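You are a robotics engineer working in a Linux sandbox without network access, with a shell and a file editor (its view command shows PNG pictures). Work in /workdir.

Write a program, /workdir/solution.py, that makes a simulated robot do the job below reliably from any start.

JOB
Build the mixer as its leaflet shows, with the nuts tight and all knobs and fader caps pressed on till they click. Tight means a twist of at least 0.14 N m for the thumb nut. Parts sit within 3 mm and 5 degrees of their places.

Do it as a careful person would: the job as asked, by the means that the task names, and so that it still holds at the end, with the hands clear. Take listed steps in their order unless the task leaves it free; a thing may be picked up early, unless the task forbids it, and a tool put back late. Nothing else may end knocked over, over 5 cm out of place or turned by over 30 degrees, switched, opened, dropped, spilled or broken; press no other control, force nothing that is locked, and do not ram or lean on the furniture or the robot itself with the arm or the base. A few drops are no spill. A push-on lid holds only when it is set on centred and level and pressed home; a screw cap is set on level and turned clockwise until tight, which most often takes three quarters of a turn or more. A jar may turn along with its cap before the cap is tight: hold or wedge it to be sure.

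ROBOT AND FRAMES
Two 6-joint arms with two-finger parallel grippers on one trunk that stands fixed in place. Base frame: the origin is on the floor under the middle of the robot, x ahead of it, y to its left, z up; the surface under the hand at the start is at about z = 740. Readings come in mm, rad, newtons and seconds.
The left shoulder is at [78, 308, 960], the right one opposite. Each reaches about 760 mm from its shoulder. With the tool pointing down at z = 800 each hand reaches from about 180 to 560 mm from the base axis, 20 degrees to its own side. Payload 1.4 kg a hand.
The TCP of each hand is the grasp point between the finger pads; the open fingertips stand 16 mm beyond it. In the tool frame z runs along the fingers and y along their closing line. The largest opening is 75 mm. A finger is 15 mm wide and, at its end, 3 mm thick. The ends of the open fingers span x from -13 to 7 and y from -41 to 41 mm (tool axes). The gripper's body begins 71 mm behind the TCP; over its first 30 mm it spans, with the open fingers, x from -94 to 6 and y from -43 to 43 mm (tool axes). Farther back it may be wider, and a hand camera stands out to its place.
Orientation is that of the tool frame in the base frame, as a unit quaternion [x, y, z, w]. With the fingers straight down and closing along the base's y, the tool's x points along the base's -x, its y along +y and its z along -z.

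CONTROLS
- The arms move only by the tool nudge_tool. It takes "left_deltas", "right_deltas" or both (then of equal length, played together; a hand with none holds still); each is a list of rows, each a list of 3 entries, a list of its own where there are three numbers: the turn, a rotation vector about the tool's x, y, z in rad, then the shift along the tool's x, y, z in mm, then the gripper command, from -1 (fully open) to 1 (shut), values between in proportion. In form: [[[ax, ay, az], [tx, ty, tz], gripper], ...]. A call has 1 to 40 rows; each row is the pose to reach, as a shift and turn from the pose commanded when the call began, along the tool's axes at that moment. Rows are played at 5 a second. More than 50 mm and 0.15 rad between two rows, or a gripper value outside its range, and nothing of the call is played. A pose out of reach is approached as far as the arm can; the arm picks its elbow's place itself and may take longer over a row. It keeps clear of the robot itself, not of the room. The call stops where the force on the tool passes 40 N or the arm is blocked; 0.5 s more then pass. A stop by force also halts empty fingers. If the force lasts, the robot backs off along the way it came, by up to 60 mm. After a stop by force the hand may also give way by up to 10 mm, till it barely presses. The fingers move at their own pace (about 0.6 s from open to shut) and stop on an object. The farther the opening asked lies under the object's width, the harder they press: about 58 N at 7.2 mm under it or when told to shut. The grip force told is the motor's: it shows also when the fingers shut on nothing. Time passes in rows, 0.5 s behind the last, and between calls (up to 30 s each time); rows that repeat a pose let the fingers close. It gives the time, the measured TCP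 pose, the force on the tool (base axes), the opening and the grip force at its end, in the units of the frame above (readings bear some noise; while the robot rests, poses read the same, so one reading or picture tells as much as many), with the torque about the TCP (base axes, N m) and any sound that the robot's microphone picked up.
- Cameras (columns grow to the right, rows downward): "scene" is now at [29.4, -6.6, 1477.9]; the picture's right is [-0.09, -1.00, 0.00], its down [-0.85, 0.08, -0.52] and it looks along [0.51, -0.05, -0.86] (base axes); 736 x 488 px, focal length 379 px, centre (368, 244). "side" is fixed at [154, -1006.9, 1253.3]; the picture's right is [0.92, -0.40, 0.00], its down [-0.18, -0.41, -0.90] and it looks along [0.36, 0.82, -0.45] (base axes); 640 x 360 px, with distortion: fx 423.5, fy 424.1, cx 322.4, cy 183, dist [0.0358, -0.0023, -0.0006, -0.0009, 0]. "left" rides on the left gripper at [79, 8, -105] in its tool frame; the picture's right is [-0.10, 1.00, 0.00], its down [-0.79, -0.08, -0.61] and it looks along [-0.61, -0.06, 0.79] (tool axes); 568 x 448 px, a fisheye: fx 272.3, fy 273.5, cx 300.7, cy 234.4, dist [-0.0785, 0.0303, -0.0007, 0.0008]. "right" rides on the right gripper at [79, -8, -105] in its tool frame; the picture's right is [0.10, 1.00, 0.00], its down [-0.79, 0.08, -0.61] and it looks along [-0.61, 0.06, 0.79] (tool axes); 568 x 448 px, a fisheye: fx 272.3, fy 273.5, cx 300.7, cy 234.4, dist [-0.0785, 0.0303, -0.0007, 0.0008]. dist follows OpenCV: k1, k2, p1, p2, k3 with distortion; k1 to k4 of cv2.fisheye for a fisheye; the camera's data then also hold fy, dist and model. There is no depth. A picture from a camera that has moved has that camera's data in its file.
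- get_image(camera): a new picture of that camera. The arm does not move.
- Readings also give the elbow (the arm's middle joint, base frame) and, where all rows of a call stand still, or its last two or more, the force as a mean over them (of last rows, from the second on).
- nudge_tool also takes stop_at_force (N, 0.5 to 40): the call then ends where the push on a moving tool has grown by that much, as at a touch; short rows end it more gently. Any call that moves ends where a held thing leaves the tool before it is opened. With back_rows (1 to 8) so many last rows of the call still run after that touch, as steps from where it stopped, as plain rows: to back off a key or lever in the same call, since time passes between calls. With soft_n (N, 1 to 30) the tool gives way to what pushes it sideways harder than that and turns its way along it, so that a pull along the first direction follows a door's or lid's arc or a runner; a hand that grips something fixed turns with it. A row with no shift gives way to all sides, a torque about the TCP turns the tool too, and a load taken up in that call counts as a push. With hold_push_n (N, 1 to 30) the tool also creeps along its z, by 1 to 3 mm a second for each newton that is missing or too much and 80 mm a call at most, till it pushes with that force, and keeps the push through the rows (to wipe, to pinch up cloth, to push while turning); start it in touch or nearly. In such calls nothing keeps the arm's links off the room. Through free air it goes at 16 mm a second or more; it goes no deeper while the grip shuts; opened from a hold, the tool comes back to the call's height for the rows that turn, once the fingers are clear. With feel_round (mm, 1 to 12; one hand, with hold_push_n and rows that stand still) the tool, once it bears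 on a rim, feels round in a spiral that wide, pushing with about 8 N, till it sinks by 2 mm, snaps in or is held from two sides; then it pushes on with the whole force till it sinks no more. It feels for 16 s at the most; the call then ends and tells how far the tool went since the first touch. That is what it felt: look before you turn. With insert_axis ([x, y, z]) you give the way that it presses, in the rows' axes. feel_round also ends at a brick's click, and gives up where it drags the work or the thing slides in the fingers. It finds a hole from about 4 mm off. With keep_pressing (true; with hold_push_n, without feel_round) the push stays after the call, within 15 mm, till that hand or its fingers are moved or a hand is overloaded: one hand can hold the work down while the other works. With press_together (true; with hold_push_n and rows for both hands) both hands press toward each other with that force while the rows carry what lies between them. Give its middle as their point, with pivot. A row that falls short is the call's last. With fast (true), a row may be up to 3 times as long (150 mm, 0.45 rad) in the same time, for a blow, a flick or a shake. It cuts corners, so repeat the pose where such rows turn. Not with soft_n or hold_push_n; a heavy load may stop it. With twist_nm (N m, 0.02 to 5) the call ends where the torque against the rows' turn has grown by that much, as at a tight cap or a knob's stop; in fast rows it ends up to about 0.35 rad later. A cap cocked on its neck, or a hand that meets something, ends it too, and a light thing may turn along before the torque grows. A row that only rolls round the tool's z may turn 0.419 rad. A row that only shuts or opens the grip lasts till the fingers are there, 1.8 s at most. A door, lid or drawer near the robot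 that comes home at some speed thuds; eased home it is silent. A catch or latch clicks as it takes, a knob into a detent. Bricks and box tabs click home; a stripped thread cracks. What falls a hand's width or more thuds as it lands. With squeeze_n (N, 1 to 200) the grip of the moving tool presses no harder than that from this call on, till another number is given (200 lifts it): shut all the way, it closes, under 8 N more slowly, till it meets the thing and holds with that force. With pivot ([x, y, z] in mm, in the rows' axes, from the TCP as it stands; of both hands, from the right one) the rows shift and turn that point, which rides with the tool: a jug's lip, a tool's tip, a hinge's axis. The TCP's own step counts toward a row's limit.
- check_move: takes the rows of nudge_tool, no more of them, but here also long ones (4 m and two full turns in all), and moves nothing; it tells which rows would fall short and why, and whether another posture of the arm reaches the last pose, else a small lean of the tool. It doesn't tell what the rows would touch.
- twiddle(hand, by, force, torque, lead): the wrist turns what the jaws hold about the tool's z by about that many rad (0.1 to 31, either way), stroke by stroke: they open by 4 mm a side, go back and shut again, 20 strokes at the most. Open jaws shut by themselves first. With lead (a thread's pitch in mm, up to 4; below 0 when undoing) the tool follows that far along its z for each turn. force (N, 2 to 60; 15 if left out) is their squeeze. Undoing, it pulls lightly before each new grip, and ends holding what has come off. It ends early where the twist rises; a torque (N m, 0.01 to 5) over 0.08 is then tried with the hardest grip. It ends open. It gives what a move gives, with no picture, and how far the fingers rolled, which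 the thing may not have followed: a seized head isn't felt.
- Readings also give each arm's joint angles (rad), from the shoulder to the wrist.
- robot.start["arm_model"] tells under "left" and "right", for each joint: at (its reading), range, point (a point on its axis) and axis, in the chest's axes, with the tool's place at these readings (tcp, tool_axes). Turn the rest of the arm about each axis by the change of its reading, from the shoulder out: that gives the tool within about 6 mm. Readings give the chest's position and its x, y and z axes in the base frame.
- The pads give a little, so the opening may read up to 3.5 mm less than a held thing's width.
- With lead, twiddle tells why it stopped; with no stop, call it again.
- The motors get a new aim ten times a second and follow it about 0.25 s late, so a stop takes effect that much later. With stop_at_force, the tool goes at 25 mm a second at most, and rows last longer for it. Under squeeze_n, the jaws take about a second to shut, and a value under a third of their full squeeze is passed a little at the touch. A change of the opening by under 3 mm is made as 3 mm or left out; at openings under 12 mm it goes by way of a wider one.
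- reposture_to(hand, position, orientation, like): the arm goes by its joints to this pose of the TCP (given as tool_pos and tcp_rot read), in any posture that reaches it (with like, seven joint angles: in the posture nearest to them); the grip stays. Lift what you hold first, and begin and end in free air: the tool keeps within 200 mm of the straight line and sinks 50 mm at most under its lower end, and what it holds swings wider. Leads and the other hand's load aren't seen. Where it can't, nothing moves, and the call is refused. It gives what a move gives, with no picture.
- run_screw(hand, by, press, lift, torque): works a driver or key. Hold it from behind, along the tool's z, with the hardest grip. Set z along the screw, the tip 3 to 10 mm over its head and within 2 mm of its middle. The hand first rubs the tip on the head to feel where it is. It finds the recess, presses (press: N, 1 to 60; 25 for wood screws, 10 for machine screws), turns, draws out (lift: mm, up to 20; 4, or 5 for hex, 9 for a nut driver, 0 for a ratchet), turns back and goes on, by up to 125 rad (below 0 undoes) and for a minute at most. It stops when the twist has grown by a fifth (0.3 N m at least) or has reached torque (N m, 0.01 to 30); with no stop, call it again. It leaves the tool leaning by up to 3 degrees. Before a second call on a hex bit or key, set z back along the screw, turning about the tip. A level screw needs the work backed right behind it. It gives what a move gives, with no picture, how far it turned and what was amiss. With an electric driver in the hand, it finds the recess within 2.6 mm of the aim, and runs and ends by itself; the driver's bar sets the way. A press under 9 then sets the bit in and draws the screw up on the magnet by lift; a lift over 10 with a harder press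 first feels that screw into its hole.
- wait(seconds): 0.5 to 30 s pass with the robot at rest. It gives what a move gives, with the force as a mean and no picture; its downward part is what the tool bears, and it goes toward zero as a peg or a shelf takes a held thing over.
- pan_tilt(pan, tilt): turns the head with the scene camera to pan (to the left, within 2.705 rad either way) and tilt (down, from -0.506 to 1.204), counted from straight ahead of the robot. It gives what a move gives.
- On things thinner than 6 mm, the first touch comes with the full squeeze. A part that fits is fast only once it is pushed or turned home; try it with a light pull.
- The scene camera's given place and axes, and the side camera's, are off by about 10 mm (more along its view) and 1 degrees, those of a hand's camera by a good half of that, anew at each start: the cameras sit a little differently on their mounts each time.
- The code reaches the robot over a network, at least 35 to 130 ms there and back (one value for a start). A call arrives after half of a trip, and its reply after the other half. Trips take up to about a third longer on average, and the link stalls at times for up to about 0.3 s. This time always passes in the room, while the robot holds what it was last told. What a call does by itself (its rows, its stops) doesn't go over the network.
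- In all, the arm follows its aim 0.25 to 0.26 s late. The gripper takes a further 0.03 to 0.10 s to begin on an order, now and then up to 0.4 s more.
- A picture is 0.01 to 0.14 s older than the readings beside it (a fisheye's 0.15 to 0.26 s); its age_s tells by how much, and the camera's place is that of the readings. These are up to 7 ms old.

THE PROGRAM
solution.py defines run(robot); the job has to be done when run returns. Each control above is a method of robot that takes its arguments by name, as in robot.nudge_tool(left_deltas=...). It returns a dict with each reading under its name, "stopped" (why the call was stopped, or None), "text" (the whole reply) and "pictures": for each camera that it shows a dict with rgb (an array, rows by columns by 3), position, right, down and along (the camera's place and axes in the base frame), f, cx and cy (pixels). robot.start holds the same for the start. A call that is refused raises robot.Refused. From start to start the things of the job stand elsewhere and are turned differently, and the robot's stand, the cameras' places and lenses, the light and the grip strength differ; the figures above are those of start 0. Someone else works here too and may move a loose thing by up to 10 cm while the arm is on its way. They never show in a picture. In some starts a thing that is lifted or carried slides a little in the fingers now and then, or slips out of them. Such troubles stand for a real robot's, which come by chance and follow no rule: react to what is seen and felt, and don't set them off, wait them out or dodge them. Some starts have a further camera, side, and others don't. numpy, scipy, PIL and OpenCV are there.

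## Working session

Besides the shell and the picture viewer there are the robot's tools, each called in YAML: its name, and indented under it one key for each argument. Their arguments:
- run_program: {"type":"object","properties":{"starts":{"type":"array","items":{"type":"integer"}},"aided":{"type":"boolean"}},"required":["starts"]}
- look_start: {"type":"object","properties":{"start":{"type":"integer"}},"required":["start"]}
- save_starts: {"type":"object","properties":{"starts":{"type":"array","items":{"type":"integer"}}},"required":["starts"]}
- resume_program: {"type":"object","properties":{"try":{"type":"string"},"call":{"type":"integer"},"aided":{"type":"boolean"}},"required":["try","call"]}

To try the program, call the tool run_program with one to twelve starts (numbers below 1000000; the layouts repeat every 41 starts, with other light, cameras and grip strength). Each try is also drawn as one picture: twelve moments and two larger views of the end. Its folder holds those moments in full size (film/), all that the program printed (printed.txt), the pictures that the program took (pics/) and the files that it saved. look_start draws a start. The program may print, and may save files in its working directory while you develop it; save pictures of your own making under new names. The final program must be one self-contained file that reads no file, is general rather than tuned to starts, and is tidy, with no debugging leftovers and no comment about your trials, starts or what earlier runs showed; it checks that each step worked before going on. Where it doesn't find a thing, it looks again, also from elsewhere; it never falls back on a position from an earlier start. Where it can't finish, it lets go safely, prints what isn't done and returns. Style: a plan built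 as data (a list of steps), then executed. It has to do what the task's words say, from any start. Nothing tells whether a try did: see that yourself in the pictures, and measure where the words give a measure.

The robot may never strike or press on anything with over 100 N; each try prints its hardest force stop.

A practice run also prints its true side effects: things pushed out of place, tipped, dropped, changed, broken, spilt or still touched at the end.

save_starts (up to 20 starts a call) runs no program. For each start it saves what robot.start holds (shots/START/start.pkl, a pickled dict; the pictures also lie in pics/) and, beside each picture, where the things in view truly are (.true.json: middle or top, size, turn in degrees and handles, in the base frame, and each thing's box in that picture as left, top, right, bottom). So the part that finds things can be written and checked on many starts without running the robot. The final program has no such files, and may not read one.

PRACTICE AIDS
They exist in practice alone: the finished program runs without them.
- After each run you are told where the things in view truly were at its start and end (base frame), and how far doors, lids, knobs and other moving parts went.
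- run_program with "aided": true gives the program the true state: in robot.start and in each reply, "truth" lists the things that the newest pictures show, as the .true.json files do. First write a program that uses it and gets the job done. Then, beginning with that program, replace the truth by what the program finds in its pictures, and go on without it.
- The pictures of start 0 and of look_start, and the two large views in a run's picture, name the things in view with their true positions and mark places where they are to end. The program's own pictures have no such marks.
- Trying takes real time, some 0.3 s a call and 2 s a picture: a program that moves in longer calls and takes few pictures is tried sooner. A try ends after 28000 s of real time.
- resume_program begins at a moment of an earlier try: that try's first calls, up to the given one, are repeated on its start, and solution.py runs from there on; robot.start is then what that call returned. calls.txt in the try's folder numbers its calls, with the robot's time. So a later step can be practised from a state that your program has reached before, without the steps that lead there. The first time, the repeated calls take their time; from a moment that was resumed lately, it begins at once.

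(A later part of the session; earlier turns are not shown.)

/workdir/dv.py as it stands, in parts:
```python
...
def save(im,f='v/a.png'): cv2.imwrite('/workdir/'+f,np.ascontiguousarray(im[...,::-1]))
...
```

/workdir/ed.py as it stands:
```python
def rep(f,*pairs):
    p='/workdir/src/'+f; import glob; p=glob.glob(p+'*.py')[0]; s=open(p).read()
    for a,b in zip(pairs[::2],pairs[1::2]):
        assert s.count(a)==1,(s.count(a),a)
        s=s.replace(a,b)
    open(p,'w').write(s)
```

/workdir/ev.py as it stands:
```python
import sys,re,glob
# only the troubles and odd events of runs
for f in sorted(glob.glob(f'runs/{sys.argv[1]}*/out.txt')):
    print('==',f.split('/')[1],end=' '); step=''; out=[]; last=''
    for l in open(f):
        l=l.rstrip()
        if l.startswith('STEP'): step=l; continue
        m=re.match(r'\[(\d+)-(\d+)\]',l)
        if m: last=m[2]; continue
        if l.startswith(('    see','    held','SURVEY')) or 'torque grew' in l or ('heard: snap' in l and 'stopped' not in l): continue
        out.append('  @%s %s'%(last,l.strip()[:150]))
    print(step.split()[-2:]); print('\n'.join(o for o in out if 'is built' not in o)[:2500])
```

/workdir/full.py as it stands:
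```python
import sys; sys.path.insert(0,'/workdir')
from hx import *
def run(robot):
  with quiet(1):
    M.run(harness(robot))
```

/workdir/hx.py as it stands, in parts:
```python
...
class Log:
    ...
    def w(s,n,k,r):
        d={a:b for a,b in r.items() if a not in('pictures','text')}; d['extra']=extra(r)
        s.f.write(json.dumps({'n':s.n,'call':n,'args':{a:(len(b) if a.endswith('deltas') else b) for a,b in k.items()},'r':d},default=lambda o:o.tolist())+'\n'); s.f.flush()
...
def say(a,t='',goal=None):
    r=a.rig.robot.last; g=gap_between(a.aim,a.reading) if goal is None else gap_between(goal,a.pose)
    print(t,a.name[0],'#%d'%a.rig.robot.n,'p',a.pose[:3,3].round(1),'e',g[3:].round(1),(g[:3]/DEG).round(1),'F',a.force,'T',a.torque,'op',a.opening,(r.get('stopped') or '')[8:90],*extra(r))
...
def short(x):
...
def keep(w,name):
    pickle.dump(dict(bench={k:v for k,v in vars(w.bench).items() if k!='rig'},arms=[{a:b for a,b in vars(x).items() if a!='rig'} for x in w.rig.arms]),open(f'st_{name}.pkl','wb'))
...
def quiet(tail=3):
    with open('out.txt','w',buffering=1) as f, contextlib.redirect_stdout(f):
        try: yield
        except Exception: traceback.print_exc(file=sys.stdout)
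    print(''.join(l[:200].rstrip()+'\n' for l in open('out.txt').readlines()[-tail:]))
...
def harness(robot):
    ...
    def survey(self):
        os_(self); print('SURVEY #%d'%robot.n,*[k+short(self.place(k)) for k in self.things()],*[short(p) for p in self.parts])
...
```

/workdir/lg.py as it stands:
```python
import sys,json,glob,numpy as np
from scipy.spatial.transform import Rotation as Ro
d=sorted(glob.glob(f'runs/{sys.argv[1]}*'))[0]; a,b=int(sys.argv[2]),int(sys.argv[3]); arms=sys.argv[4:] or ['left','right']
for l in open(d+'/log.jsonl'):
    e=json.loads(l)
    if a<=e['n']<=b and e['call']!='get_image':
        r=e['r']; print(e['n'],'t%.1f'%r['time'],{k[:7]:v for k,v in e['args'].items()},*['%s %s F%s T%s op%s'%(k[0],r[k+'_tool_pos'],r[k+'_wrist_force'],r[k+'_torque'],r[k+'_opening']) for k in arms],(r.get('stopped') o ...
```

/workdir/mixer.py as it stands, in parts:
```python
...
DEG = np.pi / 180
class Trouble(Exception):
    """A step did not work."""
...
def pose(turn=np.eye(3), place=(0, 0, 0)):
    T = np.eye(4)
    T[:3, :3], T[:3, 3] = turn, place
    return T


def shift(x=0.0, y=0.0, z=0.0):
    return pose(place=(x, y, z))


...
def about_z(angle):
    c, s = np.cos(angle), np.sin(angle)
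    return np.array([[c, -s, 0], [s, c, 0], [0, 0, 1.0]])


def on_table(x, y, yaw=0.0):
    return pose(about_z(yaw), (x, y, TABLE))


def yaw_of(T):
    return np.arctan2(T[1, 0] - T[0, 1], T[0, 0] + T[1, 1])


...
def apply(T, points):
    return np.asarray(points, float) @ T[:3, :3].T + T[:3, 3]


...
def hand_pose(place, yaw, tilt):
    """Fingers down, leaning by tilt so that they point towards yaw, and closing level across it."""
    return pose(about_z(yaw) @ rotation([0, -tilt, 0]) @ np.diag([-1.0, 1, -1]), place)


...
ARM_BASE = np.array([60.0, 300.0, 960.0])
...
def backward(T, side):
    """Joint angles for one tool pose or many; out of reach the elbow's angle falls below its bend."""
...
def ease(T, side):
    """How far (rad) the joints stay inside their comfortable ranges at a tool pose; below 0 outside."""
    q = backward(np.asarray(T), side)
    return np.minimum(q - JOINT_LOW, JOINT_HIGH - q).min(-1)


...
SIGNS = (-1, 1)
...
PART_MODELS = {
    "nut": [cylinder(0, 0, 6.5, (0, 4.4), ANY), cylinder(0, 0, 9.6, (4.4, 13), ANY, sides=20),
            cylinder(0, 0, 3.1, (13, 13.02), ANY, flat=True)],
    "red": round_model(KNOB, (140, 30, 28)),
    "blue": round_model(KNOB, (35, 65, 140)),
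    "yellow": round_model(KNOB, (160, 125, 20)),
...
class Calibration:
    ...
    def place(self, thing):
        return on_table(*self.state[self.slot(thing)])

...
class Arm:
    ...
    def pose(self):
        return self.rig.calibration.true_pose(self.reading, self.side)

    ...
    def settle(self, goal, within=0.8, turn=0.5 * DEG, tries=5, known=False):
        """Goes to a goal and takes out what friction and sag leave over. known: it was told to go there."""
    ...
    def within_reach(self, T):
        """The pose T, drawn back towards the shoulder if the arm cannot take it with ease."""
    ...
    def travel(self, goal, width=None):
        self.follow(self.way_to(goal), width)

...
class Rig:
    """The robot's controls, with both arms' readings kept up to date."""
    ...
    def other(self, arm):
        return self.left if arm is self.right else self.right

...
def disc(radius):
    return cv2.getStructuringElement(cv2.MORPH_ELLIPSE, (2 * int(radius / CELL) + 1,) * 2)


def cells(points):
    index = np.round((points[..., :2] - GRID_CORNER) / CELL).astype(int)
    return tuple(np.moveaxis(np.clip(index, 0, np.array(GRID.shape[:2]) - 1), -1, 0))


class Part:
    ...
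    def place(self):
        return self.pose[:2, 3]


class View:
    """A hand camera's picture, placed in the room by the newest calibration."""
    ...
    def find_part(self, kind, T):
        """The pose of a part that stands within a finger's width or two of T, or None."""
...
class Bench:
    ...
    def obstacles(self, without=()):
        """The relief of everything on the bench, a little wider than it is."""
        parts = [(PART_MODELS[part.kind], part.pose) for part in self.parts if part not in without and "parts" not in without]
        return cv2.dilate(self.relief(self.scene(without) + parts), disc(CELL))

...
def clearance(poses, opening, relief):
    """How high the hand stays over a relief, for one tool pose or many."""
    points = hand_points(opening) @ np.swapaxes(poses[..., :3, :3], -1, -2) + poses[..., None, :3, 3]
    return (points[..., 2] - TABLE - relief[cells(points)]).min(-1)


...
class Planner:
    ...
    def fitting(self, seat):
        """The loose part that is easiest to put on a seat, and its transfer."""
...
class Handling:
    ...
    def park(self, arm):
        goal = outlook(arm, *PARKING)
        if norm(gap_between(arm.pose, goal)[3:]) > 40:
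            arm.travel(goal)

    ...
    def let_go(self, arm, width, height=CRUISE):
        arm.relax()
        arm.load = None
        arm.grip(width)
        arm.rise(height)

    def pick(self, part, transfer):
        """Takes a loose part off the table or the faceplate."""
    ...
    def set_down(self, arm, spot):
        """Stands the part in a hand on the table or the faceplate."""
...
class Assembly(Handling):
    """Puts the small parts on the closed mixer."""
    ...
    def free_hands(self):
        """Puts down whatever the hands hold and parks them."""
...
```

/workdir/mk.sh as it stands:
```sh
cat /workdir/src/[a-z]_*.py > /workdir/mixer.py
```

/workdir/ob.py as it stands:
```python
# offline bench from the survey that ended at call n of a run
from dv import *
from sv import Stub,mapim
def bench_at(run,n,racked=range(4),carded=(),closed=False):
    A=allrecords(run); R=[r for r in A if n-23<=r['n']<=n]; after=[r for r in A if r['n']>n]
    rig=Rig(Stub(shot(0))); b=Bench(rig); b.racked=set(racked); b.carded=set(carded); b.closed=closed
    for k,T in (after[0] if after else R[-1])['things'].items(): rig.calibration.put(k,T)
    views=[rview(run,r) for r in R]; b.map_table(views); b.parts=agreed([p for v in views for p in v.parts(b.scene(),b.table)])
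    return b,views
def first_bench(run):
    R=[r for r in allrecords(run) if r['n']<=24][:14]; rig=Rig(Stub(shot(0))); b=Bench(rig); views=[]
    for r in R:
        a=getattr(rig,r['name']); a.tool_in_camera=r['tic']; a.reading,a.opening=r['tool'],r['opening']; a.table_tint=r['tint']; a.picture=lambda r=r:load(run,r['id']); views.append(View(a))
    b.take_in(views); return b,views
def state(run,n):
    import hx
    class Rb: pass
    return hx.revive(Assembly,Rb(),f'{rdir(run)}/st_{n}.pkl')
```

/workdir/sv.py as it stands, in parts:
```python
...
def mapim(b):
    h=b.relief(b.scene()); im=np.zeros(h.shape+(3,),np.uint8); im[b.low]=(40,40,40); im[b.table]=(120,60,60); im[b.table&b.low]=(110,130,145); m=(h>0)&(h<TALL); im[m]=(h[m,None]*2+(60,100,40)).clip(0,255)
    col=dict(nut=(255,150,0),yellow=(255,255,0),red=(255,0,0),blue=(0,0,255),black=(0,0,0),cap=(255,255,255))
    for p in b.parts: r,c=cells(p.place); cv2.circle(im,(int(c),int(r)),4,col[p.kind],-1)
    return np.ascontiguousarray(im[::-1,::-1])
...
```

```bash
cd /workdir; python3 - <<'E'
from ed import rep
rep('g','''    def spot_for(self, arm):''','''    def rake(self, part):
        """The arm and the tool poses with which shut fingers, laid on their side, bear on a far part and slide it closer."""
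        corners, relief = np.vstack([solid.corners for solid in PART_MODELS[part.kind]]), self.bench.obstacles([part])
        wide = cv2.dilate(relief, disc(14))
        for beyond, tilt, roll, arm in itertools.product((6, 2, -2, -6), (50, 55, 60, 65), (90, -90, 100, -100), self.arms):
            out = part.place - ARM_BASE[:2] * [1, arm.side]
            start = on_table(*part.place, np.arctan2(out[1], out[0]))
            far_edge = apply(inv(start) @ part.pose, corners)[:, 0].max()
            hold = hand_pose((far_edge + beyond, 0, corners[:, 2].max()), 0, tilt * DEG) @ pose(about_z(roll * DEG), (0, 0, -16))
            way = np.array([start @ shift(-back) for back in range(0, 50, 8)])
            if ease(way @ hold, arm.side).min() > 0 and clearance(way @ hold, 0, relief).min() > 3 and not wide[cells(way[:, :3, 3])].any():
                return arm, way @ hold
        raise Trouble(f"the {part.kind} part is out of reach")

    def spot_for(self, arm):''')
rep('h','''    def clear(self, path, half, berth):''','''    def draw_in(self, part):
        """Slides a part that no hand can take closer to the robot."""
        arm, poses = self.planner.rake(part)
        self.park(self.rig.other(arm))
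        arm.travel(arm.within_reach(shift(z=40) @ poses[0]), 0)
        found = View(arm).find_part(part.kind, part.pose)
        if found is None:
            raise Trouble(f"the {part.kind} part is not where it was")
        poses = [arm.within_reach(shift(*found[:2, 3] - part.place) @ T) for T in poses]
        arm.settle(shift(z=10) @ poses[0], 2, 1 * DEG, 4)
        arm.move(*shift(z=-6) @ poses, step=5, rest=2)
        self.let_go(arm, 0)
        self.park(arm)
        self.bench.survey()

    def clear(self, path, half, berth):''')
rep('i','''            if not np.isfinite(transfer.cost):
                break
            self.pick(part, transfer)
            self.set_down(transfer.arm, spot)
''','''            if np.isfinite(transfer.cost):
                self.pick(part, transfer)
                self.set_down(transfer.arm, spot)
            else:
                self.draw_in(max((part for part, _ in options), key=lambda part: part.weight))
''','''        for _ in range(3):
            part, transfer = self.planner.fitting(seat)''','''        for _ in range(4):
            part, transfer = self.planner.fitting(seat)''')
E
sh mk.sh; cat > solution.py <<'E'
import sys; sys.path.insert(0,'/workdir')
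from hx import *
def run(robot):
  with quiet(30):
    robot=harness(robot); w=Assembly(robot); w.free_hands(); w.bench.survey(); keep(w,'a')
    far=max(w.bench.parts,key=lambda p:min(norm(p.place-(60,300*s)) for s in SIGNS)*(p.weight>.3))
    om=Rig.move
    def move(self,routes,*a,**k):
        r=om(self,routes,*a,**k)
        if len(routes)==1: say(list(routes)[0])
        return r
    Rig.move=move
    arm,poses=w.planner.rake(far); print(short(far),short(arm),poses[0].round(2)); w.draw_in(far)
E
```

```text
(no output)
```

run_program:
  starts: [17]
  aided: true

```text
start 17: the program ran to its end; ended at 26 s after 24 calls; force stops 0; side effects: none; picture: runs/036_start17/film.png
truly, at the start (base frame, mm): mixer case middle [559.0, 60.0, 770.0], turned -91.0 degrees; channel card middle [546.0, 378.0, 776.0], turned -92.0 degrees; channel card middle [542.0, 246.0, 776.0], turned -92.0 degrees; channel card middle [544.0, 334.0, 776.0], turned -92.0 degrees; main card middle [543.0, 290.0, 776.0], turned -92.0 degrees; faceplate middle [632.0, -354.0, 758.0], turned -172.0 degrees; thumb nut middle [389.0, 369.0, 746.0], turned -126.0 degrees; thumb nut middle [570.0, 433.0, 746.0], turned -171.0 degrees; thumb nut middle [417.0, -314.0, 746.0], turned 88.0 degrees; thumb nut middle [460.0, -378.0, 746.0], turned 3.0 degrees; red knob middle [627.0, 451.0, 749.0], turned -26.0 degrees; red knob middle [423.0, 148.0, 749.0], turned 76.0 degrees; red knob middle [421.0, -84.0, 749.0], turned 105.0 degrees; blue knob middle [425.0, 84.0, 749.0], turned 39.0 degrees; blue knob middle [645.0, -167.0, 749.0], turned -52.0 degrees; blue knob middle [384.0, -98.0, 749.0], turned -172.0 degrees
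truly, at the end (base frame, mm): mixer case middle [559.0, 60.0, 770.0], turned -91.0 degrees; channel card middle [546.0, 378.0, 776.0], turned -92.0 degrees; channel card middle [542.0, 246.0, 776.0], turned -92.0 degrees; channel card middle [544.0, 334.0, 776.0], turned -92.0 degrees; main card middle [543.0, 290.0, 776.0], turned -92.0 degrees; faceplate middle [632.0, -354.0, 758.0], turned -172.0 degrees; thumb nut middle [389.0, 369.0, 746.0], turned -126.0 degrees; thumb nut middle [570.0, 433.0, 746.0], turned -171.0 degrees; thumb nut middle [417.0, -314.0, 746.0], turned 88.0 degrees; thumb nut middle [460.0, -378.0, 746.0], turned 3.0 degrees; red knob middle [627.0, 451.0, 749.0], turned -26.0 degrees; red knob middle [423.0, 148.0, 749.0], turned 76.0 degrees; red knob middle [421.0, -84.0, 749.0], turned 105.0 degrees; blue knob middle [425.0, 84.0, 749.0], turned 39.0 degrees; blue knob middle [645.0, -167.0, 749.0], turned -52.0 degrees; blue knob middle [384.0, -98.0, 749.0], turned -172.0 degrees
[0-2] free_hands ->
    see case l #24 q0.87 645 REJECTED jump [0. 0.] res [581.7  59.2  21.5] [  3.1  -4.6 -90.7]
    see rack l #24 q0.83 805 REJECTED jump [0. 0.] res [526.8 316.6   0.9] [ -0.    0.1 -91.5]
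    see plate r #24 q1.00 240 REJECTED jump [0. 0.] res [ 619.  -348.9    0. ] [  -0.6   -0.6 -171.2]
SURVEY #24 case(541.3,65.7,740.0;-91.1) rack(525.2,317.9,740.0;-91.5) plate(619.8,-349.7,740.0;-171.2) yellow(408,47) red(405,154) blue(408,90) red(407,-79) cap(391,-44) black(427,-231) nut(403,-310)
Traceback (most recent call last):
  File "/workdir/hx.py", line 99, in quiet
    try: yield
         ^^^^^
  File "solution.py", line 13, in run
    arm,poses=w.planner.rake(far); print(short(far),short(arm),poses[0].round(2)); w.draw_in(far)
              ~~~~~~~~~~~~~~^^^^^
  File "/workdir/mixer.py", line 1334, in rake
    raise Trouble(f"the {part.kind} part is out of reach")
mixer.Trouble: the cap part is out of reach
```

```bash
cd /workdir; grep -v '^    see' runs/036_start17/out.txt | cut -c1-330
```

```text
[0-2] free_hands -> 
SURVEY #24 case(541.3,65.7,740.0;-91.1) rack(525.2,317.9,740.0;-91.5) plate(619.8,-349.7,740.0;-171.2) yellow(408,47) red(405,154) blue(408,90) red(407,-79) cap(391,-44) black(427,-231) nut(403,-310) blue(368,-93) cap(528,-151) nut(445,-375) nut(369,376) blue(629,-162) nut(556,442) red(610,457) cap(747,-109) red(410,182)
Traceback (most recent call last):
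  File "/workdir/hx.py", line 99, in quiet
    try: yield
         ^^^^^
  File "solution.py", line 13, in run
    arm,poses=w.planner.rake(far); print(short(far),short(arm),poses[0].round(2)); w.draw_in(far)
              ~~~~~~~~~~~~~~^^^^^
  File "/workdir/mixer.py", line 1334, in rake
    raise Trouble(f"the {part.kind} part is out of reach")
mixer.Trouble: the cap part is out of reach
```

```bash
cd /workdir; cat > t45.py <<'E'
from ob import *
w=state('036_start17','a'); b=w.bench; part=[p for p in b.parts if p.place[0]>700][0]; print(part.place,yaw_of(part.pose)/DEG)
corners, relief = np.vstack([solid.corners for solid in PART_MODELS[part.kind]]), b.obstacles([part]); wide = cv2.dilate(relief, disc(14)); arm=w.rig.right
for beyond, tilt, roll in itertools.product((6,-6), (55, 60, 65), (90, -90,100)):
    out = part.place - ARM_BASE[:2] * [1, arm.side]
    start = on_table(*part.place, np.arctan2(out[1], out[0]))
    far_edge = apply(inv(start) @ part.pose, corners)[:, 0].max()
    hold = hand_pose((far_edge + beyond, 0, corners[:, 2].max()), 0, tilt * DEG) @ pose(about_z(roll * DEG), (0, 0, -16))
    way = np.array([start @ shift(-back) for back in range(0, 50, 8)])
    print(beyond,tilt,roll,round(far_edge),backward(way[0]@hold,-1),ease(way @ hold, arm.side).min().round(2),clearance(way @ hold, 0, relief).round(),wide[cells(way[:, :3, 3])])
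save(mapim(b))
E
python3 t45.py | cut -c1-200
```

```text
[ 746.68 -108.53] 67.41482964915748
6 55 90 13 [0.2  1.51 0.61 0.07 1.51 1.53] -0.14 [10.  6.  6. -5.  6. 10.  5.] [0. 0. 0. 0. 0. 0. 0.]
6 55 -90 13 [ 0.35  1.51  0.61  0.07  1.63 -1.53] -0.14 [ 10.  10. -27. -27. -38. -27. -27.] [0. 0. 0. 0. 0. 0. 0.]
6 55 100 13 [0.2  1.49 0.68 0.02 1.51 1.7 ] -0.07 [10. 10. 10. 10.  9.  2.  2.] [0. 0. 0. 0. 0. 0. 0.]
6 60 90 13 [ 0.2   1.47  0.77 -0.14  1.5   1.53] 0.02 [  9.  -3.  -3. -14.  -3.   3.  -3.] [0. 0. 0. 0. 0. 0. 0.]
6 60 -90 13 [ 0.35  1.47  0.77 -0.14  1.64 -1.53] 0.02 [  6.   6. -35. -35. -46. -35. -35.] [0. 0. 0. 0. 0. 0. 0.]
6 60 100 13 [ 0.2   1.47  0.81 -0.18  1.51  1.71] 0.06 [ 1.  1.  1.  0.  0. -7. -7.] [0. 0. 0. 0. 0. 0. 0.]
6 65 90 13 [ 0.19  1.47  0.86 -0.32  1.5   1.54] 0.11 [ -9. -13. -23. -23.  -7. -13. -13.] [0. 0. 0. 0. 0. 0. 0.]
6 65 -90 13 [ 0.35  1.47  0.86 -0.32  1.64 -1.54] 0.11 [ -9.  -9. -44. -44. -54. -54. -44.] [0. 0. 0. 0. 0. 0. 0.]
6 65 100 13 [ 0.2   1.48  0.88 -0.35  1.5   1.71] 0.13 [ -8.  -8.  -8.  -8.  -8. -15. -15.] [0. 0. 0. 0. 0. 0. 0.]
-6 55 90 13 [ 0.2   1.42  0.8  -0.04  1.51  1.53] 0.05 [ 6. -5. -5. 10.  5.  5.  5.] [0. 0. 0. 0. 0. 0. 0.]
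-6 55 -90 13 [ 0.35  1.42  0.8  -0.04  1.63 -1.53] 0.05 [ 10. -27. -27. -38. -27. -25. -25.] [0. 0. 0. 0. 0. 0. 0.]
-6 55 100 13 [ 0.2   1.41  0.85 -0.08  1.51  1.7 ] 0.1 [10. 10. 10.  9.  2.  2.  2.] [0. 0. 0. 0. 0. 0. 0.]
-6 60 90 13 [ 0.19  1.4   0.92 -0.23  1.5   1.53] 0.17 [ -3. -14.  -3.   3.  -3.  -3.  -3.] [0. 0. 0. 0. 0. 0. 0.]
-6 60 -90 13 [ 0.35  1.4   0.92 -0.23  1.64 -1.53] 0.17 [  6. -35. -35. -46. -35. -34. -34.] [0. 0. 0. 0. 0. 0. 0.]
-6 60 100 13 [ 0.19  1.4   0.95 -0.26  1.5   1.71] 0.2 [ 1.  1.  0.  0. -7. -7. -7.] [0. 0. 0. 0. 0. 0. 0.]
-6 65 90 13 [ 0.19  1.41  0.99 -0.4   1.5   1.54] 0.24 [-13. -23. -13.  -7. -13. -13. -13.] [0. 0. 0. 0. 0. 0. 0.]
-6 65 -90 13 [ 0.35  1.41  0.99 -0.4   1.64 -1.54] 0.24 [ -9. -44. -44. -54. -44. -42. -42.] [0. 0. 0. 0. 0. 0. 0.]
-6 65 100 13 [ 0.19  1.42  1.01 -0.42  1.5   1.71] 0.22 [ -8.  -8.  -8.  -8. -15. -15. -15.] [0. 0. 0. 0. 0. 0. 0.]
```

```bash
cd /workdir; python3 - <<'E'
from ed import rep
rep('g','''        for beyond, tilt, roll, arm in itertools.product((6, 2, -2, -6), (50, 55, 60, 65), (90, -90, 100, -100), self.arms):
            out = part.place - ARM_BASE[:2] * [1, arm.side]
            start = on_table(*part.place, np.arctan2(out[1], out[0]))
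''','''        choices = (6, 2, -2, -6), (0, 12, -12, 24, -24), (50, 54, 58, 62), (98, -98), self.arms
        for beyond, aside, tilt, roll, arm in itertools.product(*choices):
            out = part.place - ARM_BASE[:2] * [1, arm.side]
            start = on_table(*part.place, np.arctan2(out[1], out[0]) + aside * DEG)
''','clearance(way @ hold, 0, relief).min() > 3','clearance(way @ hold, 0, relief).min() > 2')
E
sh mk.sh; cp full.py solution.py
```

```text
(no output)
```

run_program:
  starts: [17,41,6,8,9,11]
  aided: true

```text
start 17: the program ran to its end; ended at 1972 s after 973 calls; force stops 0; side effects: none; picture: runs/037_start17/film.png
truly, at the start (base frame, mm): mixer case middle [559.0, 60.0, 770.0], turned -91.0 degrees; channel card middle [546.0, 378.0, 776.0], turned -92.0 degrees; channel card middle [542.0, 246.0, 776.0], turned -92.0 degrees; channel card middle [544.0, 334.0, 776.0], turned -92.0 degrees; main card middle [543.0, 290.0, 776.0], turned -92.0 degrees; faceplate middle [632.0, -354.0, 758.0], turned -172.0 degrees; thumb nut middle [389.0, 369.0, 746.0], turned -126.0 degrees; thumb nut middle [570.0, 433.0, 746.0], turned -171.0 degrees; thumb nut middle [417.0, -314.0, 746.0], turned 88.0 degrees; thumb nut middle [460.0, -378.0, 746.0], turned 3.0 degrees; red knob middle [627.0, 451.0, 749.0], turned -26.0 degrees; red knob middle [423.0, 148.0, 749.0], turned 76.0 degrees; red knob middle [421.0, -84.0, 749.0], turned 105.0 degrees; blue knob middle [425.0, 84.0, 749.0], turned 39.0 degrees; blue knob middle [645.0, -167.0, 749.0], turned -52.0 degrees; blue knob middle [384.0, -98.0, 749.0], turned -172.0 degrees
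truly, at the end (base frame, mm): mixer case middle [439.0, 3.0, 770.0], turned -86.0 degrees; channel card middle [435.0, 71.0, 778.0], turned -86.0 degrees; channel card middle [441.0, -20.0, 778.0], turned -86.0 degrees; channel card middle [438.0, 26.0, 778.0], turned -86.0 degrees; main card middle [444.0, -66.0, 778.0], turned -86.0 degrees; faceplate middle [439.0, 3.0, 808.0], turned -86.0 degrees; thumb nut middle [356.0, 108.0, 799.0], turned -162.0 degrees; thumb nut middle [508.0, 119.0, 799.0], turned 129.0 degrees; thumb nut middle [371.0, -113.0, 799.0], turned 60.0 degrees; thumb nut middle [523.0, -103.0, 799.0], turned 34.0 degrees; red knob middle [493.0, -17.0, 803.0], turned -82.0 degrees; red knob middle [487.0, 75.0, 803.0], turned 124.0 degrees; red knob middle [490.0, 29.0, 803.0], turned 124.0 degrees; blue knob middle [449.0, 72.0, 803.0], turned 42.0 degrees; blue knob middle [455.0, -19.0, 803.0], turned -32.0 degrees; blue knob middle [452.0, 27.0, 803.0], turned -77.0 degrees
Not done: fader cap 3, last look

start 41: the program ran to its end; ended at 2057 s after 989 calls; force stops 0; side effects: none; picture: runs/037_start41/film.png
truly, at the start (base frame, mm): mixer case middle [610.0, -85.0, 770.0], turned 85.0 degrees; channel card middle [631.0, 248.0, 776.0], turned -92.0 degrees; channel card middle [627.0, 116.0, 776.0], turned -92.0 degrees; channel card middle [629.0, 204.0, 776.0], turned -92.0 degrees; main card middle [628.0, 160.0, 776.0], turned -92.0 degrees; faceplate middle [660.0, -494.0, 758.0], turned -61.0 degrees; thumb nut middle [385.0, -99.0, 746.0], turned -27.0 degrees; thumb nut middle [387.0, 224.0, 746.0], turned 61.0 degrees; thumb nut middle [439.0, -151.0, 746.0], turned 87.0 degrees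; thumb nut middle [468.0, -368.0, 746.0], turned 169.0 degrees; red knob middle [432.0, 250.0, 749.0], turned 65.0 degrees; red knob middle [435.0, 160.0, 749.0], turned -9.0 degrees; red knob middle [473.0, -208.0, 749.0], turned 107.0 degrees; blue knob middle [502.0, 291.0, 749.0], turned 120.0 degrees; blue knob middle [473.0, -452.0, 749.0], turned 177.0 degrees; blue knob middle [472.0, -289.0, 749.0], turned 170.0 degrees
truly, at the end (base frame, mm): mixer case middle [424.0, 37.0, 770.0], turned -91.0 degrees; channel card middle [426.0, 106.0, 778.0], turned -91.0 degrees; channel card middle [424.0, 14.0, 778.0], turned -91.0 degrees; channel card middle [425.0, 60.0, 778.0], turned -91.0 degrees; main card middle [423.0, -31.0, 778.0], turned -91.0 degrees; faceplate middle [425.0, 38.0, 808.0], turned -91.0 degrees; thumb nut middle [350.0, 150.0, 799.0], turned 106.0 degrees; thumb nut middle [502.0, 147.0, 799.0], turned 49.0 degrees; thumb nut middle [346.0, -72.0, 799.0], turned 167.0 degrees; thumb nut middle [498.0, -75.0, 799.0], turned -125.0 degrees; red knob middle [477.0, 59.0, 803.0], turned -40.0 degrees; red knob middle [478.0, 105.0, 803.0], turned -68.0 degrees; red knob middle [476.0, 13.0, 803.0], turned 125.0 degrees; blue knob middle [440.0, 106.0, 803.0], turned 90.0 degrees; blue knob middle [438.0, 14.0, 803.0], turned -18.0 degrees; blue knob middle [439.0, 60.0, 803.0], turned -145.0 degrees
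The mixer is built.

start 6: the program ran to its end; ended at 637 s after 456 calls; force stops 0; side effects: mx card2 is still touched; picture: runs/037_start6/film.png
truly, at the start (base frame, mm): mixer case middle [561.0, 29.0, 770.0], turned -90.0 degrees; channel card middle [597.0, 356.0, 776.0], turned -92.0 degrees; channel card middle [594.0, 224.0, 776.0], turned -92.0 degrees; channel card middle [596.0, 312.0, 776.0], turned -92.0 degrees; main card middle [595.0, 268.0, 776.0], turned -92.0 degrees; faceplate middle [548.0, -319.0, 758.0], turned -11.0 degrees; thumb nut middle [466.0, 350.0, 746.0], turned -167.0 degrees; thumb nut middle [393.0, 371.0, 746.0], turned -32.0 degrees; thumb nut middle [439.0, -37.0, 746.0], turned -102.0 degrees; thumb nut middle [409.0, -160.0, 746.0], turned 125.0 degrees; red knob middle [411.0, 121.0, 749.0], turned 149.0 degrees; red knob middle [455.0, 257.0, 749.0], turned -24.0 degrees; red knob middle [404.0, -106.0, 749.0], turned 9.0 degrees; blue knob middle [422.0, 18.0, 749.0], turned -91.0 degrees; blue knob middle [571.0, -138.0, 749.0], turned 46.0 degrees; blue knob middle [363.0, -11.0, 749.0], turned -147.0 degrees
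truly, at the end (base frame, mm): mixer case middle [417.0, 0.0, 770.0], turned -88.0 degrees; channel card middle [415.0, 70.0, 778.0], turned -89.0 degrees; channel card middle [598.0, 223.0, 776.0], turned -92.0 degrees; channel card middle [600.0, 311.0, 830.0], turned -92.0 degrees; main card middle [599.0, 267.0, 776.0], turned -92.0 degrees; faceplate middle [548.0, -319.0, 758.0], turned -11.0 degrees; thumb nut middle [466.0, 350.0, 746.0], turned -167.0 degrees; thumb nut middle [393.0, 371.0, 746.0], turned -32.0 degrees; thumb nut middle [377.0, -203.0, 746.0], turned -88.0 degrees; thumb nut middle [328.0, -308.0, 746.0], turned 96.0 degrees; red knob middle [313.0, 186.0, 749.0], turned 150.0 degrees; red knob middle [455.0, 257.0, 749.0], turned -24.0 degrees; red knob middle [313.0, -188.0, 749.0], turned 10.0 degrees; blue knob middle [374.0, 202.0, 749.0], turned -30.0 degrees; blue knob middle [330.0, -398.0, 749.0], turned -44.0 degrees; blue knob middle [312.0, 335.0, 749.0], turned -88.0 degrees
Not done: card of channel 2, card of channel 3, main card, faceplate, thumb nut 1, thumb nut 2, thumb nut 3, thumb nut 4, red gain knob 1, red gain knob 2, red gain knob 3, blue tone knob 1, blue tone

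start 8: the program ran to its end; ended at 560 s after 371 calls; force stops 0; side effects: none; picture: runs/037_start8/film.png
truly, at the start (base frame, mm): mixer case middle [592.0, 95.0, 770.0], turned -96.0 degrees; channel card middle [548.0, 423.0, 776.0], turned -92.0 degrees; channel card middle [543.0, 292.0, 776.0], turned -92.0 degrees; channel card middle [547.0, 379.0, 776.0], turned -92.0 degrees; main card middle [545.0, 335.0, 776.0], turned -92.0 degrees; faceplate middle [625.0, -300.0, 758.0], turned -171.0 degrees; thumb nut middle [329.0, 186.0, 746.0], turned -136.0 degrees; thumb nut middle [430.0, 249.0, 746.0], turned -151.0 degrees; thumb nut middle [363.0, -207.0, 746.0], turned 138.0 degrees; thumb nut middle [414.0, -304.0, 746.0], turned -113.0 degrees; red knob middle [397.0, 386.0, 749.0], turned 121.0 degrees; red knob middle [406.0, 334.0, 749.0], turned -97.0 degrees; red knob middle [398.0, -108.0, 749.0], turned 54.0 degrees; blue knob middle [528.0, 484.0, 749.0], turned 55.0 degrees; blue knob middle [458.0, -90.0, 749.0], turned -149.0 degrees; blue knob middle [362.0, 325.0, 749.0], turned 37.0 degrees
truly, at the end (base frame, mm): mixer case middle [411.0, -7.0, 770.0], turned -89.0 degrees; channel card middle [410.0, 62.0, 778.0], turned -89.0 degrees; channel card middle [411.0, 16.0, 778.0], turned -89.0 degrees; channel card middle [546.0, 411.0, 770.0], turned -2.0 degrees; main card middle [545.0, 335.0, 776.0], turned -92.0 degrees; faceplate middle [625.0, -300.0, 758.0], turned -171.0 degrees; thumb nut middle [329.0, 186.0, 746.0], turned -136.0 degrees; thumb nut middle [430.0, 249.0, 746.0], turned -151.0 degrees; thumb nut middle [363.0, -207.0, 746.0], turned 138.0 degrees; thumb nut middle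 [414.0, -304.0, 746.0], turned -113.0 degrees; red knob middle [397.0, 386.0, 749.0], turned 121.0 degrees; red knob middle [406.0, 334.0, 749.0], turned -97.0 degrees; red knob middle [355.0, -273.0, 749.0], turned 39.0 degrees; blue knob middle [528.0, 484.0, 749.0], turned 55.0 degrees; blue knob middle [309.0, -300.0, 749.0], turned -179.0 degrees; blue knob middle [362.0, 325.0, 749.0], turned 37.0 degrees
Not done: card of channel 3, main card, faceplate, thumb nut 1, thumb nut 2, thumb nut 3, thumb nut 4, red gain knob 1, red gain knob 2, red gain knob 3, blue tone knob 1, blue tone knob 2, blue tone

start 9: the program ran to its end; ended at 2026 s after 994 calls; force stops 0; side effects: none; picture: runs/037_start9/film.png
truly, at the start (base frame, mm): mixer case middle [557.0, 115.0, 770.0], turned -84.0 degrees; channel card middle [490.0, 445.0, 776.0], turned -82.0 degrees; channel card middle [509.0, 314.0, 776.0], turned -82.0 degrees; channel card middle [496.0, 401.0, 776.0], turned -82.0 degrees; main card middle [503.0, 358.0, 776.0], turned -82.0 degrees; faceplate middle [680.0, -276.0, 758.0], turned 22.0 degrees; thumb nut middle [344.0, 452.0, 746.0], turned 29.0 degrees; thumb nut middle [413.0, 159.0, 746.0], turned -102.0 degrees; thumb nut middle [421.0, 120.0, 746.0], turned -56.0 degrees; thumb nut middle [470.0, -146.0, 746.0], turned -62.0 degrees; red knob middle [375.0, 353.0, 749.0], turned -33.0 degrees; red knob middle [357.0, 79.0, 749.0], turned -118.0 degrees; red knob middle [351.0, -290.0, 749.0], turned -15.0 degrees; blue knob middle [399.0, 510.0, 749.0], turned 29.0 degrees; blue knob middle [487.0, -250.0, 749.0], turned -30.0 degrees; blue knob middle [338.0, 237.0, 749.0], turned -21.0 degrees
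truly, at the end (base frame, mm): mixer case middle [408.0, 8.0, 770.0], turned -86.0 degrees; channel card middle [403.0, 77.0, 778.0], turned -86.0 degrees; channel card middle [410.0, -15.0, 778.0], turned -86.0 degrees; channel card middle [406.0, 31.0, 778.0], turned -86.0 degrees; main card middle [413.0, -60.0, 778.0], turned -86.0 degrees; faceplate middle [408.0, 9.0, 808.0], turned -86.0 degrees; thumb nut middle [492.0, -97.0, 799.0], turned -71.0 degrees; thumb nut middle [324.0, 113.0, 799.0], turned -24.0 degrees; thumb nut middle [475.0, 125.0, 799.0], turned 13.0 degrees; thumb nut middle [341.0, -108.0, 799.0], turned -108.0 degrees; red knob middle [454.0, 81.0, 803.0], turned -103.0 degrees; red knob middle [462.0, -11.0, 803.0], turned -174.0 degrees; red knob middle [458.0, 35.0, 803.0], turned 20.0 degrees; blue knob middle [420.0, 32.0, 803.0], turned -27.0 degrees; blue knob middle [424.0, -14.0, 803.0], turned -41.0 degrees; blue knob middle [416.0, 78.0, 803.0], turned -32.0 degrees
The mixer is built.

start 11: the program ran to its end; ended at 622 s after 420 calls; force stops 0; side effects: none; picture: runs/037_start11/film.png
truly, at the start (base frame, mm): mixer case middle [612.0, -64.0, 770.0], turned -99.0 degrees; channel card middle [595.0, 289.0, 776.0], turned -95.0 degrees; channel card middle [583.0, 158.0, 776.0], turned -95.0 degrees; channel card middle [591.0, 245.0, 776.0], turned -95.0 degrees; main card middle [587.0, 202.0, 776.0], turned -95.0 degrees; faceplate middle [608.0, -406.0, 758.0], turned -79.0 degrees; thumb nut middle [603.0, 357.0, 746.0], turned -35.0 degrees; thumb nut middle [435.0, 105.0, 746.0], turned 180.0 degrees; thumb nut middle [419.0, -72.0, 746.0], turned -149.0 degrees; thumb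 nut middle [434.0, -215.0, 746.0], turned 172.0 degrees; red knob middle [457.0, 161.0, 749.0], turned -130.0 degrees; red knob middle [458.0, 307.0, 749.0], turned 53.0 degrees; red knob middle [448.0, 11.0, 749.0], turned -45.0 degrees; blue knob middle [405.0, 38.0, 749.0], turned -161.0 degrees; blue knob middle [394.0, -142.0, 749.0], turned 35.0 degrees; blue knob middle [384.0, 313.0, 749.0], turned 137.0 degrees
truly, at the end (base frame, mm): mixer case middle [434.0, -25.0, 770.0], turned -92.0 degrees; channel card middle [436.0, 44.0, 778.0], turned -92.0 degrees; channel card middle [615.0, 155.0, 776.0], turned -96.0 degrees; channel card middle [622.0, 243.0, 776.0], turned -96.0 degrees; main card middle [619.0, 199.0, 776.0], turned -96.0 degrees; faceplate middle [608.0, -406.0, 758.0], turned -79.0 degrees; thumb nut middle [603.0, 357.0, 746.0], turned -35.0 degrees; thumb nut middle [417.0, 206.0, 746.0], turned -173.0 degrees; thumb nut middle [370.0, 235.0, 746.0], turned 143.0 degrees; thumb nut middle [434.0, -215.0, 746.0], turned 172.0 degrees; red knob middle [457.0, 161.0, 749.0], turned -130.0 degrees; red knob middle [458.0, 307.0, 749.0], turned 53.0 degrees; red knob middle [376.0, 178.0, 749.0], turned -75.0 degrees; blue knob middle [418.0, 264.0, 749.0], turned -117.0 degrees; blue knob middle [372.0, -396.0, 749.0], turned -9.0 degrees; blue knob middle [384.0, 313.0, 749.0], turned 137.0 degrees
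Not done: card of channel 2, card of channel 3, main card, faceplate, thumb nut 1, thumb nut 2, thumb nut 3, thumb nut 4, red gain knob 1, red gain knob 2, red gain knob 3, blue tone knob 1, blue tone
```

```bash
cd /workdir; python3 ev.py 037
```

```text
== 037_start11 ['#162', 't255']
  @178 card of channel 2: the case is not where it was
  @239 card of channel 2: the case is not where it was
  @295 card of channel 2: the case is not where it was
  @336 card of channel 2: the card does not go into its slot
  @392 card of channel 2: the case is not where it was
  @420 Not done: card of channel 2, card of channel 3, main card, faceplate, thumb nut 1, thumb nut 2, thumb nut 3, thumb nut 4, red gain knob 1, red gain kn
== 037_start17 ['#855', 't1783']
  @30 case in front of the robot: the yellow part is not where it was
  @855 fader cap 3: the cap part is not where it was
  @861 fader cap 3: the cap part is not where it was
  @889 fader cap 3: the cap part is not where it was
  @917 fader cap 3: the cap part is not where it was
  @945 fader cap 3: the cap part is not where it was
  @973 Not done: fader cap 3, last look
== 037_start41 ['#982', 't2034']

== 037_start6 ['#192', 't309']
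  @230 card of channel 2: the card does not go into its slot
  @277 card of channel 2: the card does not go into its slot
  @310 card of channel 2: the card does not go into its slot
  @348 card of channel 2: the card does not go into its slot
  @412 card of channel 2: the card does not go into its slot
  @456 while letting go: the card does not go into its slot
  @456 Not done: card of channel 2, card of channel 3, main card, faceplate, thumb nut 1, thumb nut 2, thumb nut 3, thumb nut 4, red gain knob 1, red gain kn
== 037_start8 ['#281', 't419']
  @30 case in front of the robot: the cap part is not where it was
  @102 case in front of the robot: the right hand met something
  @226 #229 stopped in row 7 (left hand): the held thing left the tool; the commanded pose is now the measured one
  @226 card of channel 2: the card slipped out of the left hand
  @281 card of channel 3: min() iterable argument is empty
  @282 card of channel 3: min() iterable argument is empty
  @304 card of channel 3: min() iterable argument is empty
  @326 card of channel 3: min() iterable argument is empty
  @348 card of channel 3: min() iterable argument is empty
  @371 Not done: card of channel 3, main card, faceplate, thumb nut 1, thumb nut 2, thumb nut 3, thumb nut 4, red gain knob 1, red gain knob 2, red gain knob
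== 037_start9 ['#987', 't2006']
  @379 thumb nut 2: the fingers missed the nut
```

```bash
cd /workdir; awk '/STEP card of channel 1/,0' runs/037_start6/out.txt | cut -c1-170 | head -48; python3 lg.py 037_start6 196 232 left | cut -c1-150
```

```text
STEP card of channel 1 #172 t277
    see rack l #175 q0.85 1182  jump [-0.1 -0. ] res [-0.5  0.1  0.2] [0.1 0.1 0. ]
    see rack l #178 q0.82 1247  jump [-0.2  0.1] res [-0.5  0.6  0.3] [0.1 0.  0. ]
[173-178] hover L(op26.2) rack (-66.0,-20.3,44.9;90.0) 44 -> (590.2,294.7,740.3;-91.6)
    see case l #184 q0.72 1200  jump [ 0.7 -0.1] res [ 0.5 -0.   1.2] [0.  0.3 0.1]
    see case l #186 q0.71 1162  jump [ 0.4 -0.1] res [0.3 0.2 0.3] [0.1 0.3 0. ]
[182-186] hover L(op9.2) case (-69.0,0.0,8.0;0.0) 42 0.80 -> (413.0,3.8,740.3;-88.3)
[182-191] slide_in L(op26.2) case (-69.0,0.0,8.0;0.0) -> 
    see case l #192 q0.72 1352  jump [ 0.3 -0.1] res [ 0.3 -0.7  1.7] [-0.2  0.2 -0. ]
[191-192] check_card L(op26.2) 0 -> 
STEP card of channel 2 #192 t309
    see rack l #194 q0.86 1029  jump [-0.1 -0.3] res [-0.3 -0.9  0.2] [ 0.1 -0.1 -0.1]
    see rack l #196 q0.87 1093  jump [ 0.  -0.4] res [-0.1 -0.8 -0.1] [ 0.1  0.  -0.1]
[192-196] hover L(op26.2) rack (-22.0,-20.3,44.9;90.0) 44 -> (590.6,292.1,739.9;-91.8)
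    see case l #201 q0.70 1387  jump [ 0.  -0.1] res [-0.5 -0.4  0.5] [-0.1  0.2  0. ]
    see case l #203 q0.69 1443  jump [-0.1 -0. ] res [-0.9 -0.4 -0. ] [-0.2  0.3  0. ]
[199-203] hover L(op8.8) case (-23.0,0.0,8.0;0.0) 42 0.80 -> (412.0,3.1,740.0;-88.4)
    see case l #208 q0.69 1384  jump [-0.  0.] res [-0.5 -0.3  0.6] [-0.1  0.2 -0. ]
    see case l #210 q0.69 1443  jump [-0.1 -0.1] res [-0.9 -0.4 -0.1] [-0.1  0.3 -0. ]
[206-210] hover L(op8.8) case (-23.0,0.0,8.0;0.0) 42 0.80 -> (411.9,3.0,739.9;-88.5)
    see case l #215 q0.69 1386  jump [0.  0.1] res [-0.4 -0.1  0.1] [-0.1  0.2  0. ]
    see case l #219 q0.69 1443  jump [0.1 0.1] res [-0.2  0.2 -0. ] [-0.2  0.3 -0. ]
[213-219] hover L(op8.8) case (-23.0,0.0,8.0;0.0) 42 0.80 -> (412.8,3.8,740.0;-88.5)
    see case l #224 q0.69 1371  jump [ 0.  -0.1] res [-0.2 -0.1  0.4] [ 0.   0.1 -0. ]
    see case l #227 q0.69 1442  jump [-0.2 -0.2] res [-1.  -0.5 -0.1] [-0.1  0.2 -0. ]
[222-227] hover L(op8.8) case (-23.0,0.0,8.0;0.0) 42 0.80 -> (411.7,2.9,739.9;-88.5)
[199-230] slide_in RAISED Trouble('the card does not go into its slot')
card of channel 2: the card does not go into its slot
    see rack l #233 q0.88 855  jump [-0.1 -0.2] res [-0.2 -0.5  0.2] [ 0. -0. -0.]
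    see rack l #237 q0.88 908  jump [ 0.  -0.3] res [ 0.3 -0.7  0.6] [ 0.1 -0.1 -0. ]
    see rack l #241 q0.88 908  jump [ 0.  -0.1] res [-0.1 -0.   0.1] [ 0.2  0.1 -0. ]
[231-241] hover L(op8.8) rack (-22.0,0.0,6.0;0.0) 42 0.80 -> (590.7,291.9,740.1;-91.8)
    see rack l #246 q0.87 861  jump [ 0.1 -0. ] res [0.3 0.3 0.5] [ 0.1 -0.  -0. ]
    see rack l #250 q0.87 908  jump [0.1 0.4] res [0.6 0.9 0.1] [-0.  -0.1  0.1]
[244-250] hover L(op8.8) rack (-22.0,0.0,6.0;0.0) 42 0.80 -> (591.6,293.2,740.1;-91.6)
    see rack l #255 q0.87 879  jump [0.1 0.2] res [0.3 0.6 0.3] [ 0.1 -0.   0. ]
    see rack l #259 q0.88 903  jump [ 0.2 -0.2] res [ 0.6 -0.2  0.5] [ 0.2 -0.1 -0.1]
    see rack l #263 q0.89 924  jump [ 0.  -0.1] res [ 0.2  0.2 -0. ] [ 0.2 -0.1 -0.1]
    see rack l #267 q0.88 905  jump [0.1 0.1] res [ 0.1  0.6 -0. ] [ 0.1 -0.   0. ]
[253-267] hover L(op8.8) rack (-22.0,0.0,6.0;0.0) 42 0.80 -> (591.5,292.9,740.0;-91.7)
    see rack l #272 q0.88 868  jump [0.1 0. ] res [ 0.1  0.  -0.2] [-0.   0.1 -0. ]
    see rack l #274 q0.88 910  jump [0.1 0.3] res [ 0.3  0.8 -0.3] [ 0.  -0.   0.1]
[270-274] hover L(op8.8) rack (-22.0,0.0,6.0;0.0) 42 0.80 -> (591.9,293.5,739.7;-91.7)
[231-277] slide_in RAISED Trouble('the card does not go into its slot')
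[230-277] put_back RAISED Trouble('the card does not go into its slot')
[230-277] free_hands RAISED Trouble('the card does not go into its slot')
card of channel 2: the card does not go into its slot
    see rack l #280 q0.89 868  jump [0.1 0.1] res [0.2 0.3 0. ] [ 0.  0. -0.]
197 t316.8 {'left_de': 9, 'stop_at': 20} l [577.2, 311.0, 785.2] F[2.2, -0.2, 0.5] T[0.0, 0.05, -0.03] op26.2 
198 t318.3 {'left_de': 3, 'squeeze': 200} l [576.6, 310.3, 784.6] F[1.6, 1.2, 1.2] T[-0.03, 0.03, -0.01] op9.2 
199 t320.3 {'left_de': 7} l [576.4, 311.0, 847.7] F[0.0, -0.7, -0.8] T[-0.02, 0.02, 0.0] op8.8 
200 t323.4 {'left_de': 13} l [394.0, 19.0, 868.9] F[2.0, -1.4, 0.5] T[0.02, 0.06, -0.05] op8.8 
202 t325.2 {'left_de': 3} l [393.9, 18.6, 830.2] F[0.4, -0.2, 0.5] T[0.01, 0.07, -0.03] op8.8 
204 t328.5 {'left_de': 10} l [394.3, 20.0, 798.6] F[-4.1, 2.0, 23.5] T[0.15, -0.06, 0.11] op8.8 
205 t330.4 {'left_de': 7} l [394.9, 19.5, 804.2] F[2.8, -1.7, -1.6] T[0.01, 0.02, 0.01] op8.8 
206 t332.0 {'left_de': 5} l [393.1, 19.5, 847.1] F[0.2, 0.6, -1.0] T[0.01, -0.03, 0.02] op8.8 
207 t333.4 {'left_de': 4} l [393.8, 19.9, 867.4] F[-0.3, 0.8, -1.6] T[0.0, 0.0, -0.02] op8.8 
209 t335.1 {'left_de': 3} l [393.8, 19.0, 829.8] F[0.6, -0.5, 1.1] T[0.01, 0.04, -0.01] op8.8 
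211 t338.4 {'left_de': 10} l [393.6, 19.2, 798.6] F[-1.6, 1.3, 24.6] T[0.19, 0.01, 0.04] op8.8 
212 t340.4 {'left_de': 7} l [394.5, 18.3, 803.9] F[-0.3, -0.1, -1.8] T[-0.04, -0.05, 0.03] op8.8 
213 t341.9 {'left_de': 5} l [393.0, 19.4, 847.0] F[0.7, -0.4, -1.5] T[-0.02, 0.0, 0.04] op8.8 
214 t343.3 {'left_de': 4} l [394.1, 19.7, 868.2] F[-0.5, 0.3, -1.7] T[0.05, -0.03, 0.02] op8.8 
216 t345.0 {'left_de': 3} l [394.5, 19.0, 829.3] F[1.0, -0.1, 1.3] T[0.03, 0.06, -0.03] op8.8 
217 t346.0 {'left_de': 2} l [394.6, 18.7, 829.1] F[2.0, -2.4, 0.0] T[0.04, 0.07, 0.0] op8.8 
218 t346.9 {'left_de': 2} l [395.0, 19.4, 829.6] F[-2.5, 1.7, -0.2] T[-0.04, -0.08, 0.01] op8.8 
220 t350.1 {'left_de': 10} l [394.2, 19.9, 798.7] F[-2.0, 1.0, 20.8] T[0.13, 0.0, 0.1] op8.8 
221 t352.1 {'left_de': 7} l [395.2, 19.6, 804.0] F[0.9, -0.4, -1.4] T[-0.02, -0.04, -0.03] op8.8 
222 t353.8 {'left_de': 5} l [392.5, 21.1, 848.2] F[-4.5, 3.1, -1.0] T[-0.07, -0.04, -0.01] op8.8 
223 t355.2 {'left_de': 4} l [392.1, 20.3, 869.8] F[-0.4, -1.2, -1.5] T[0.0, 0.0, -0.04] op8.8 
225 t356.9 {'left_de': 3} l [393.9, 19.4, 831.7] F[3.5, -2.0, 1.0] T[-0.01, 0.05, -0.01] op8.8 
226 t357.9 {'left_de': 2} l [393.7, 19.5, 829.5] F[1.0, -0.1, 1.8] T[0.01, 0.14, 0.01] op8.8 
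228 t361.0 {'left_de': 10} l [393.8, 19.2, 798.3] F[-1.4, 0.3, 23.8] T[0.24, 0.04, 0.1] op8.8 
229 t363.0 {'left_de': 7} l [395.2, 19.4, 803.7] F[-0.4, -0.2, -1.6] T[-0.04, -0.1, -0.03] op8.8 
230 t364.6 {'left_de': 5} l [391.7, 20.5, 846.0] F[-0.1, 0.5, -2.2] T[0.03, -0.06, 0.02] op8.8 
231 t365.7 {'left_de': 3} l [389.9, 20.7, 844.5] F[0.0, 1.3, -0.3] T[0.0, -0.01, 0.0] op8.8 
232 t368.9 {'left_de': 13} l [575.2, 313.9, 868.9] F[-5.9, -0.7, -2.1] T[0.05, -0.02, 0.02] op8.8 
```

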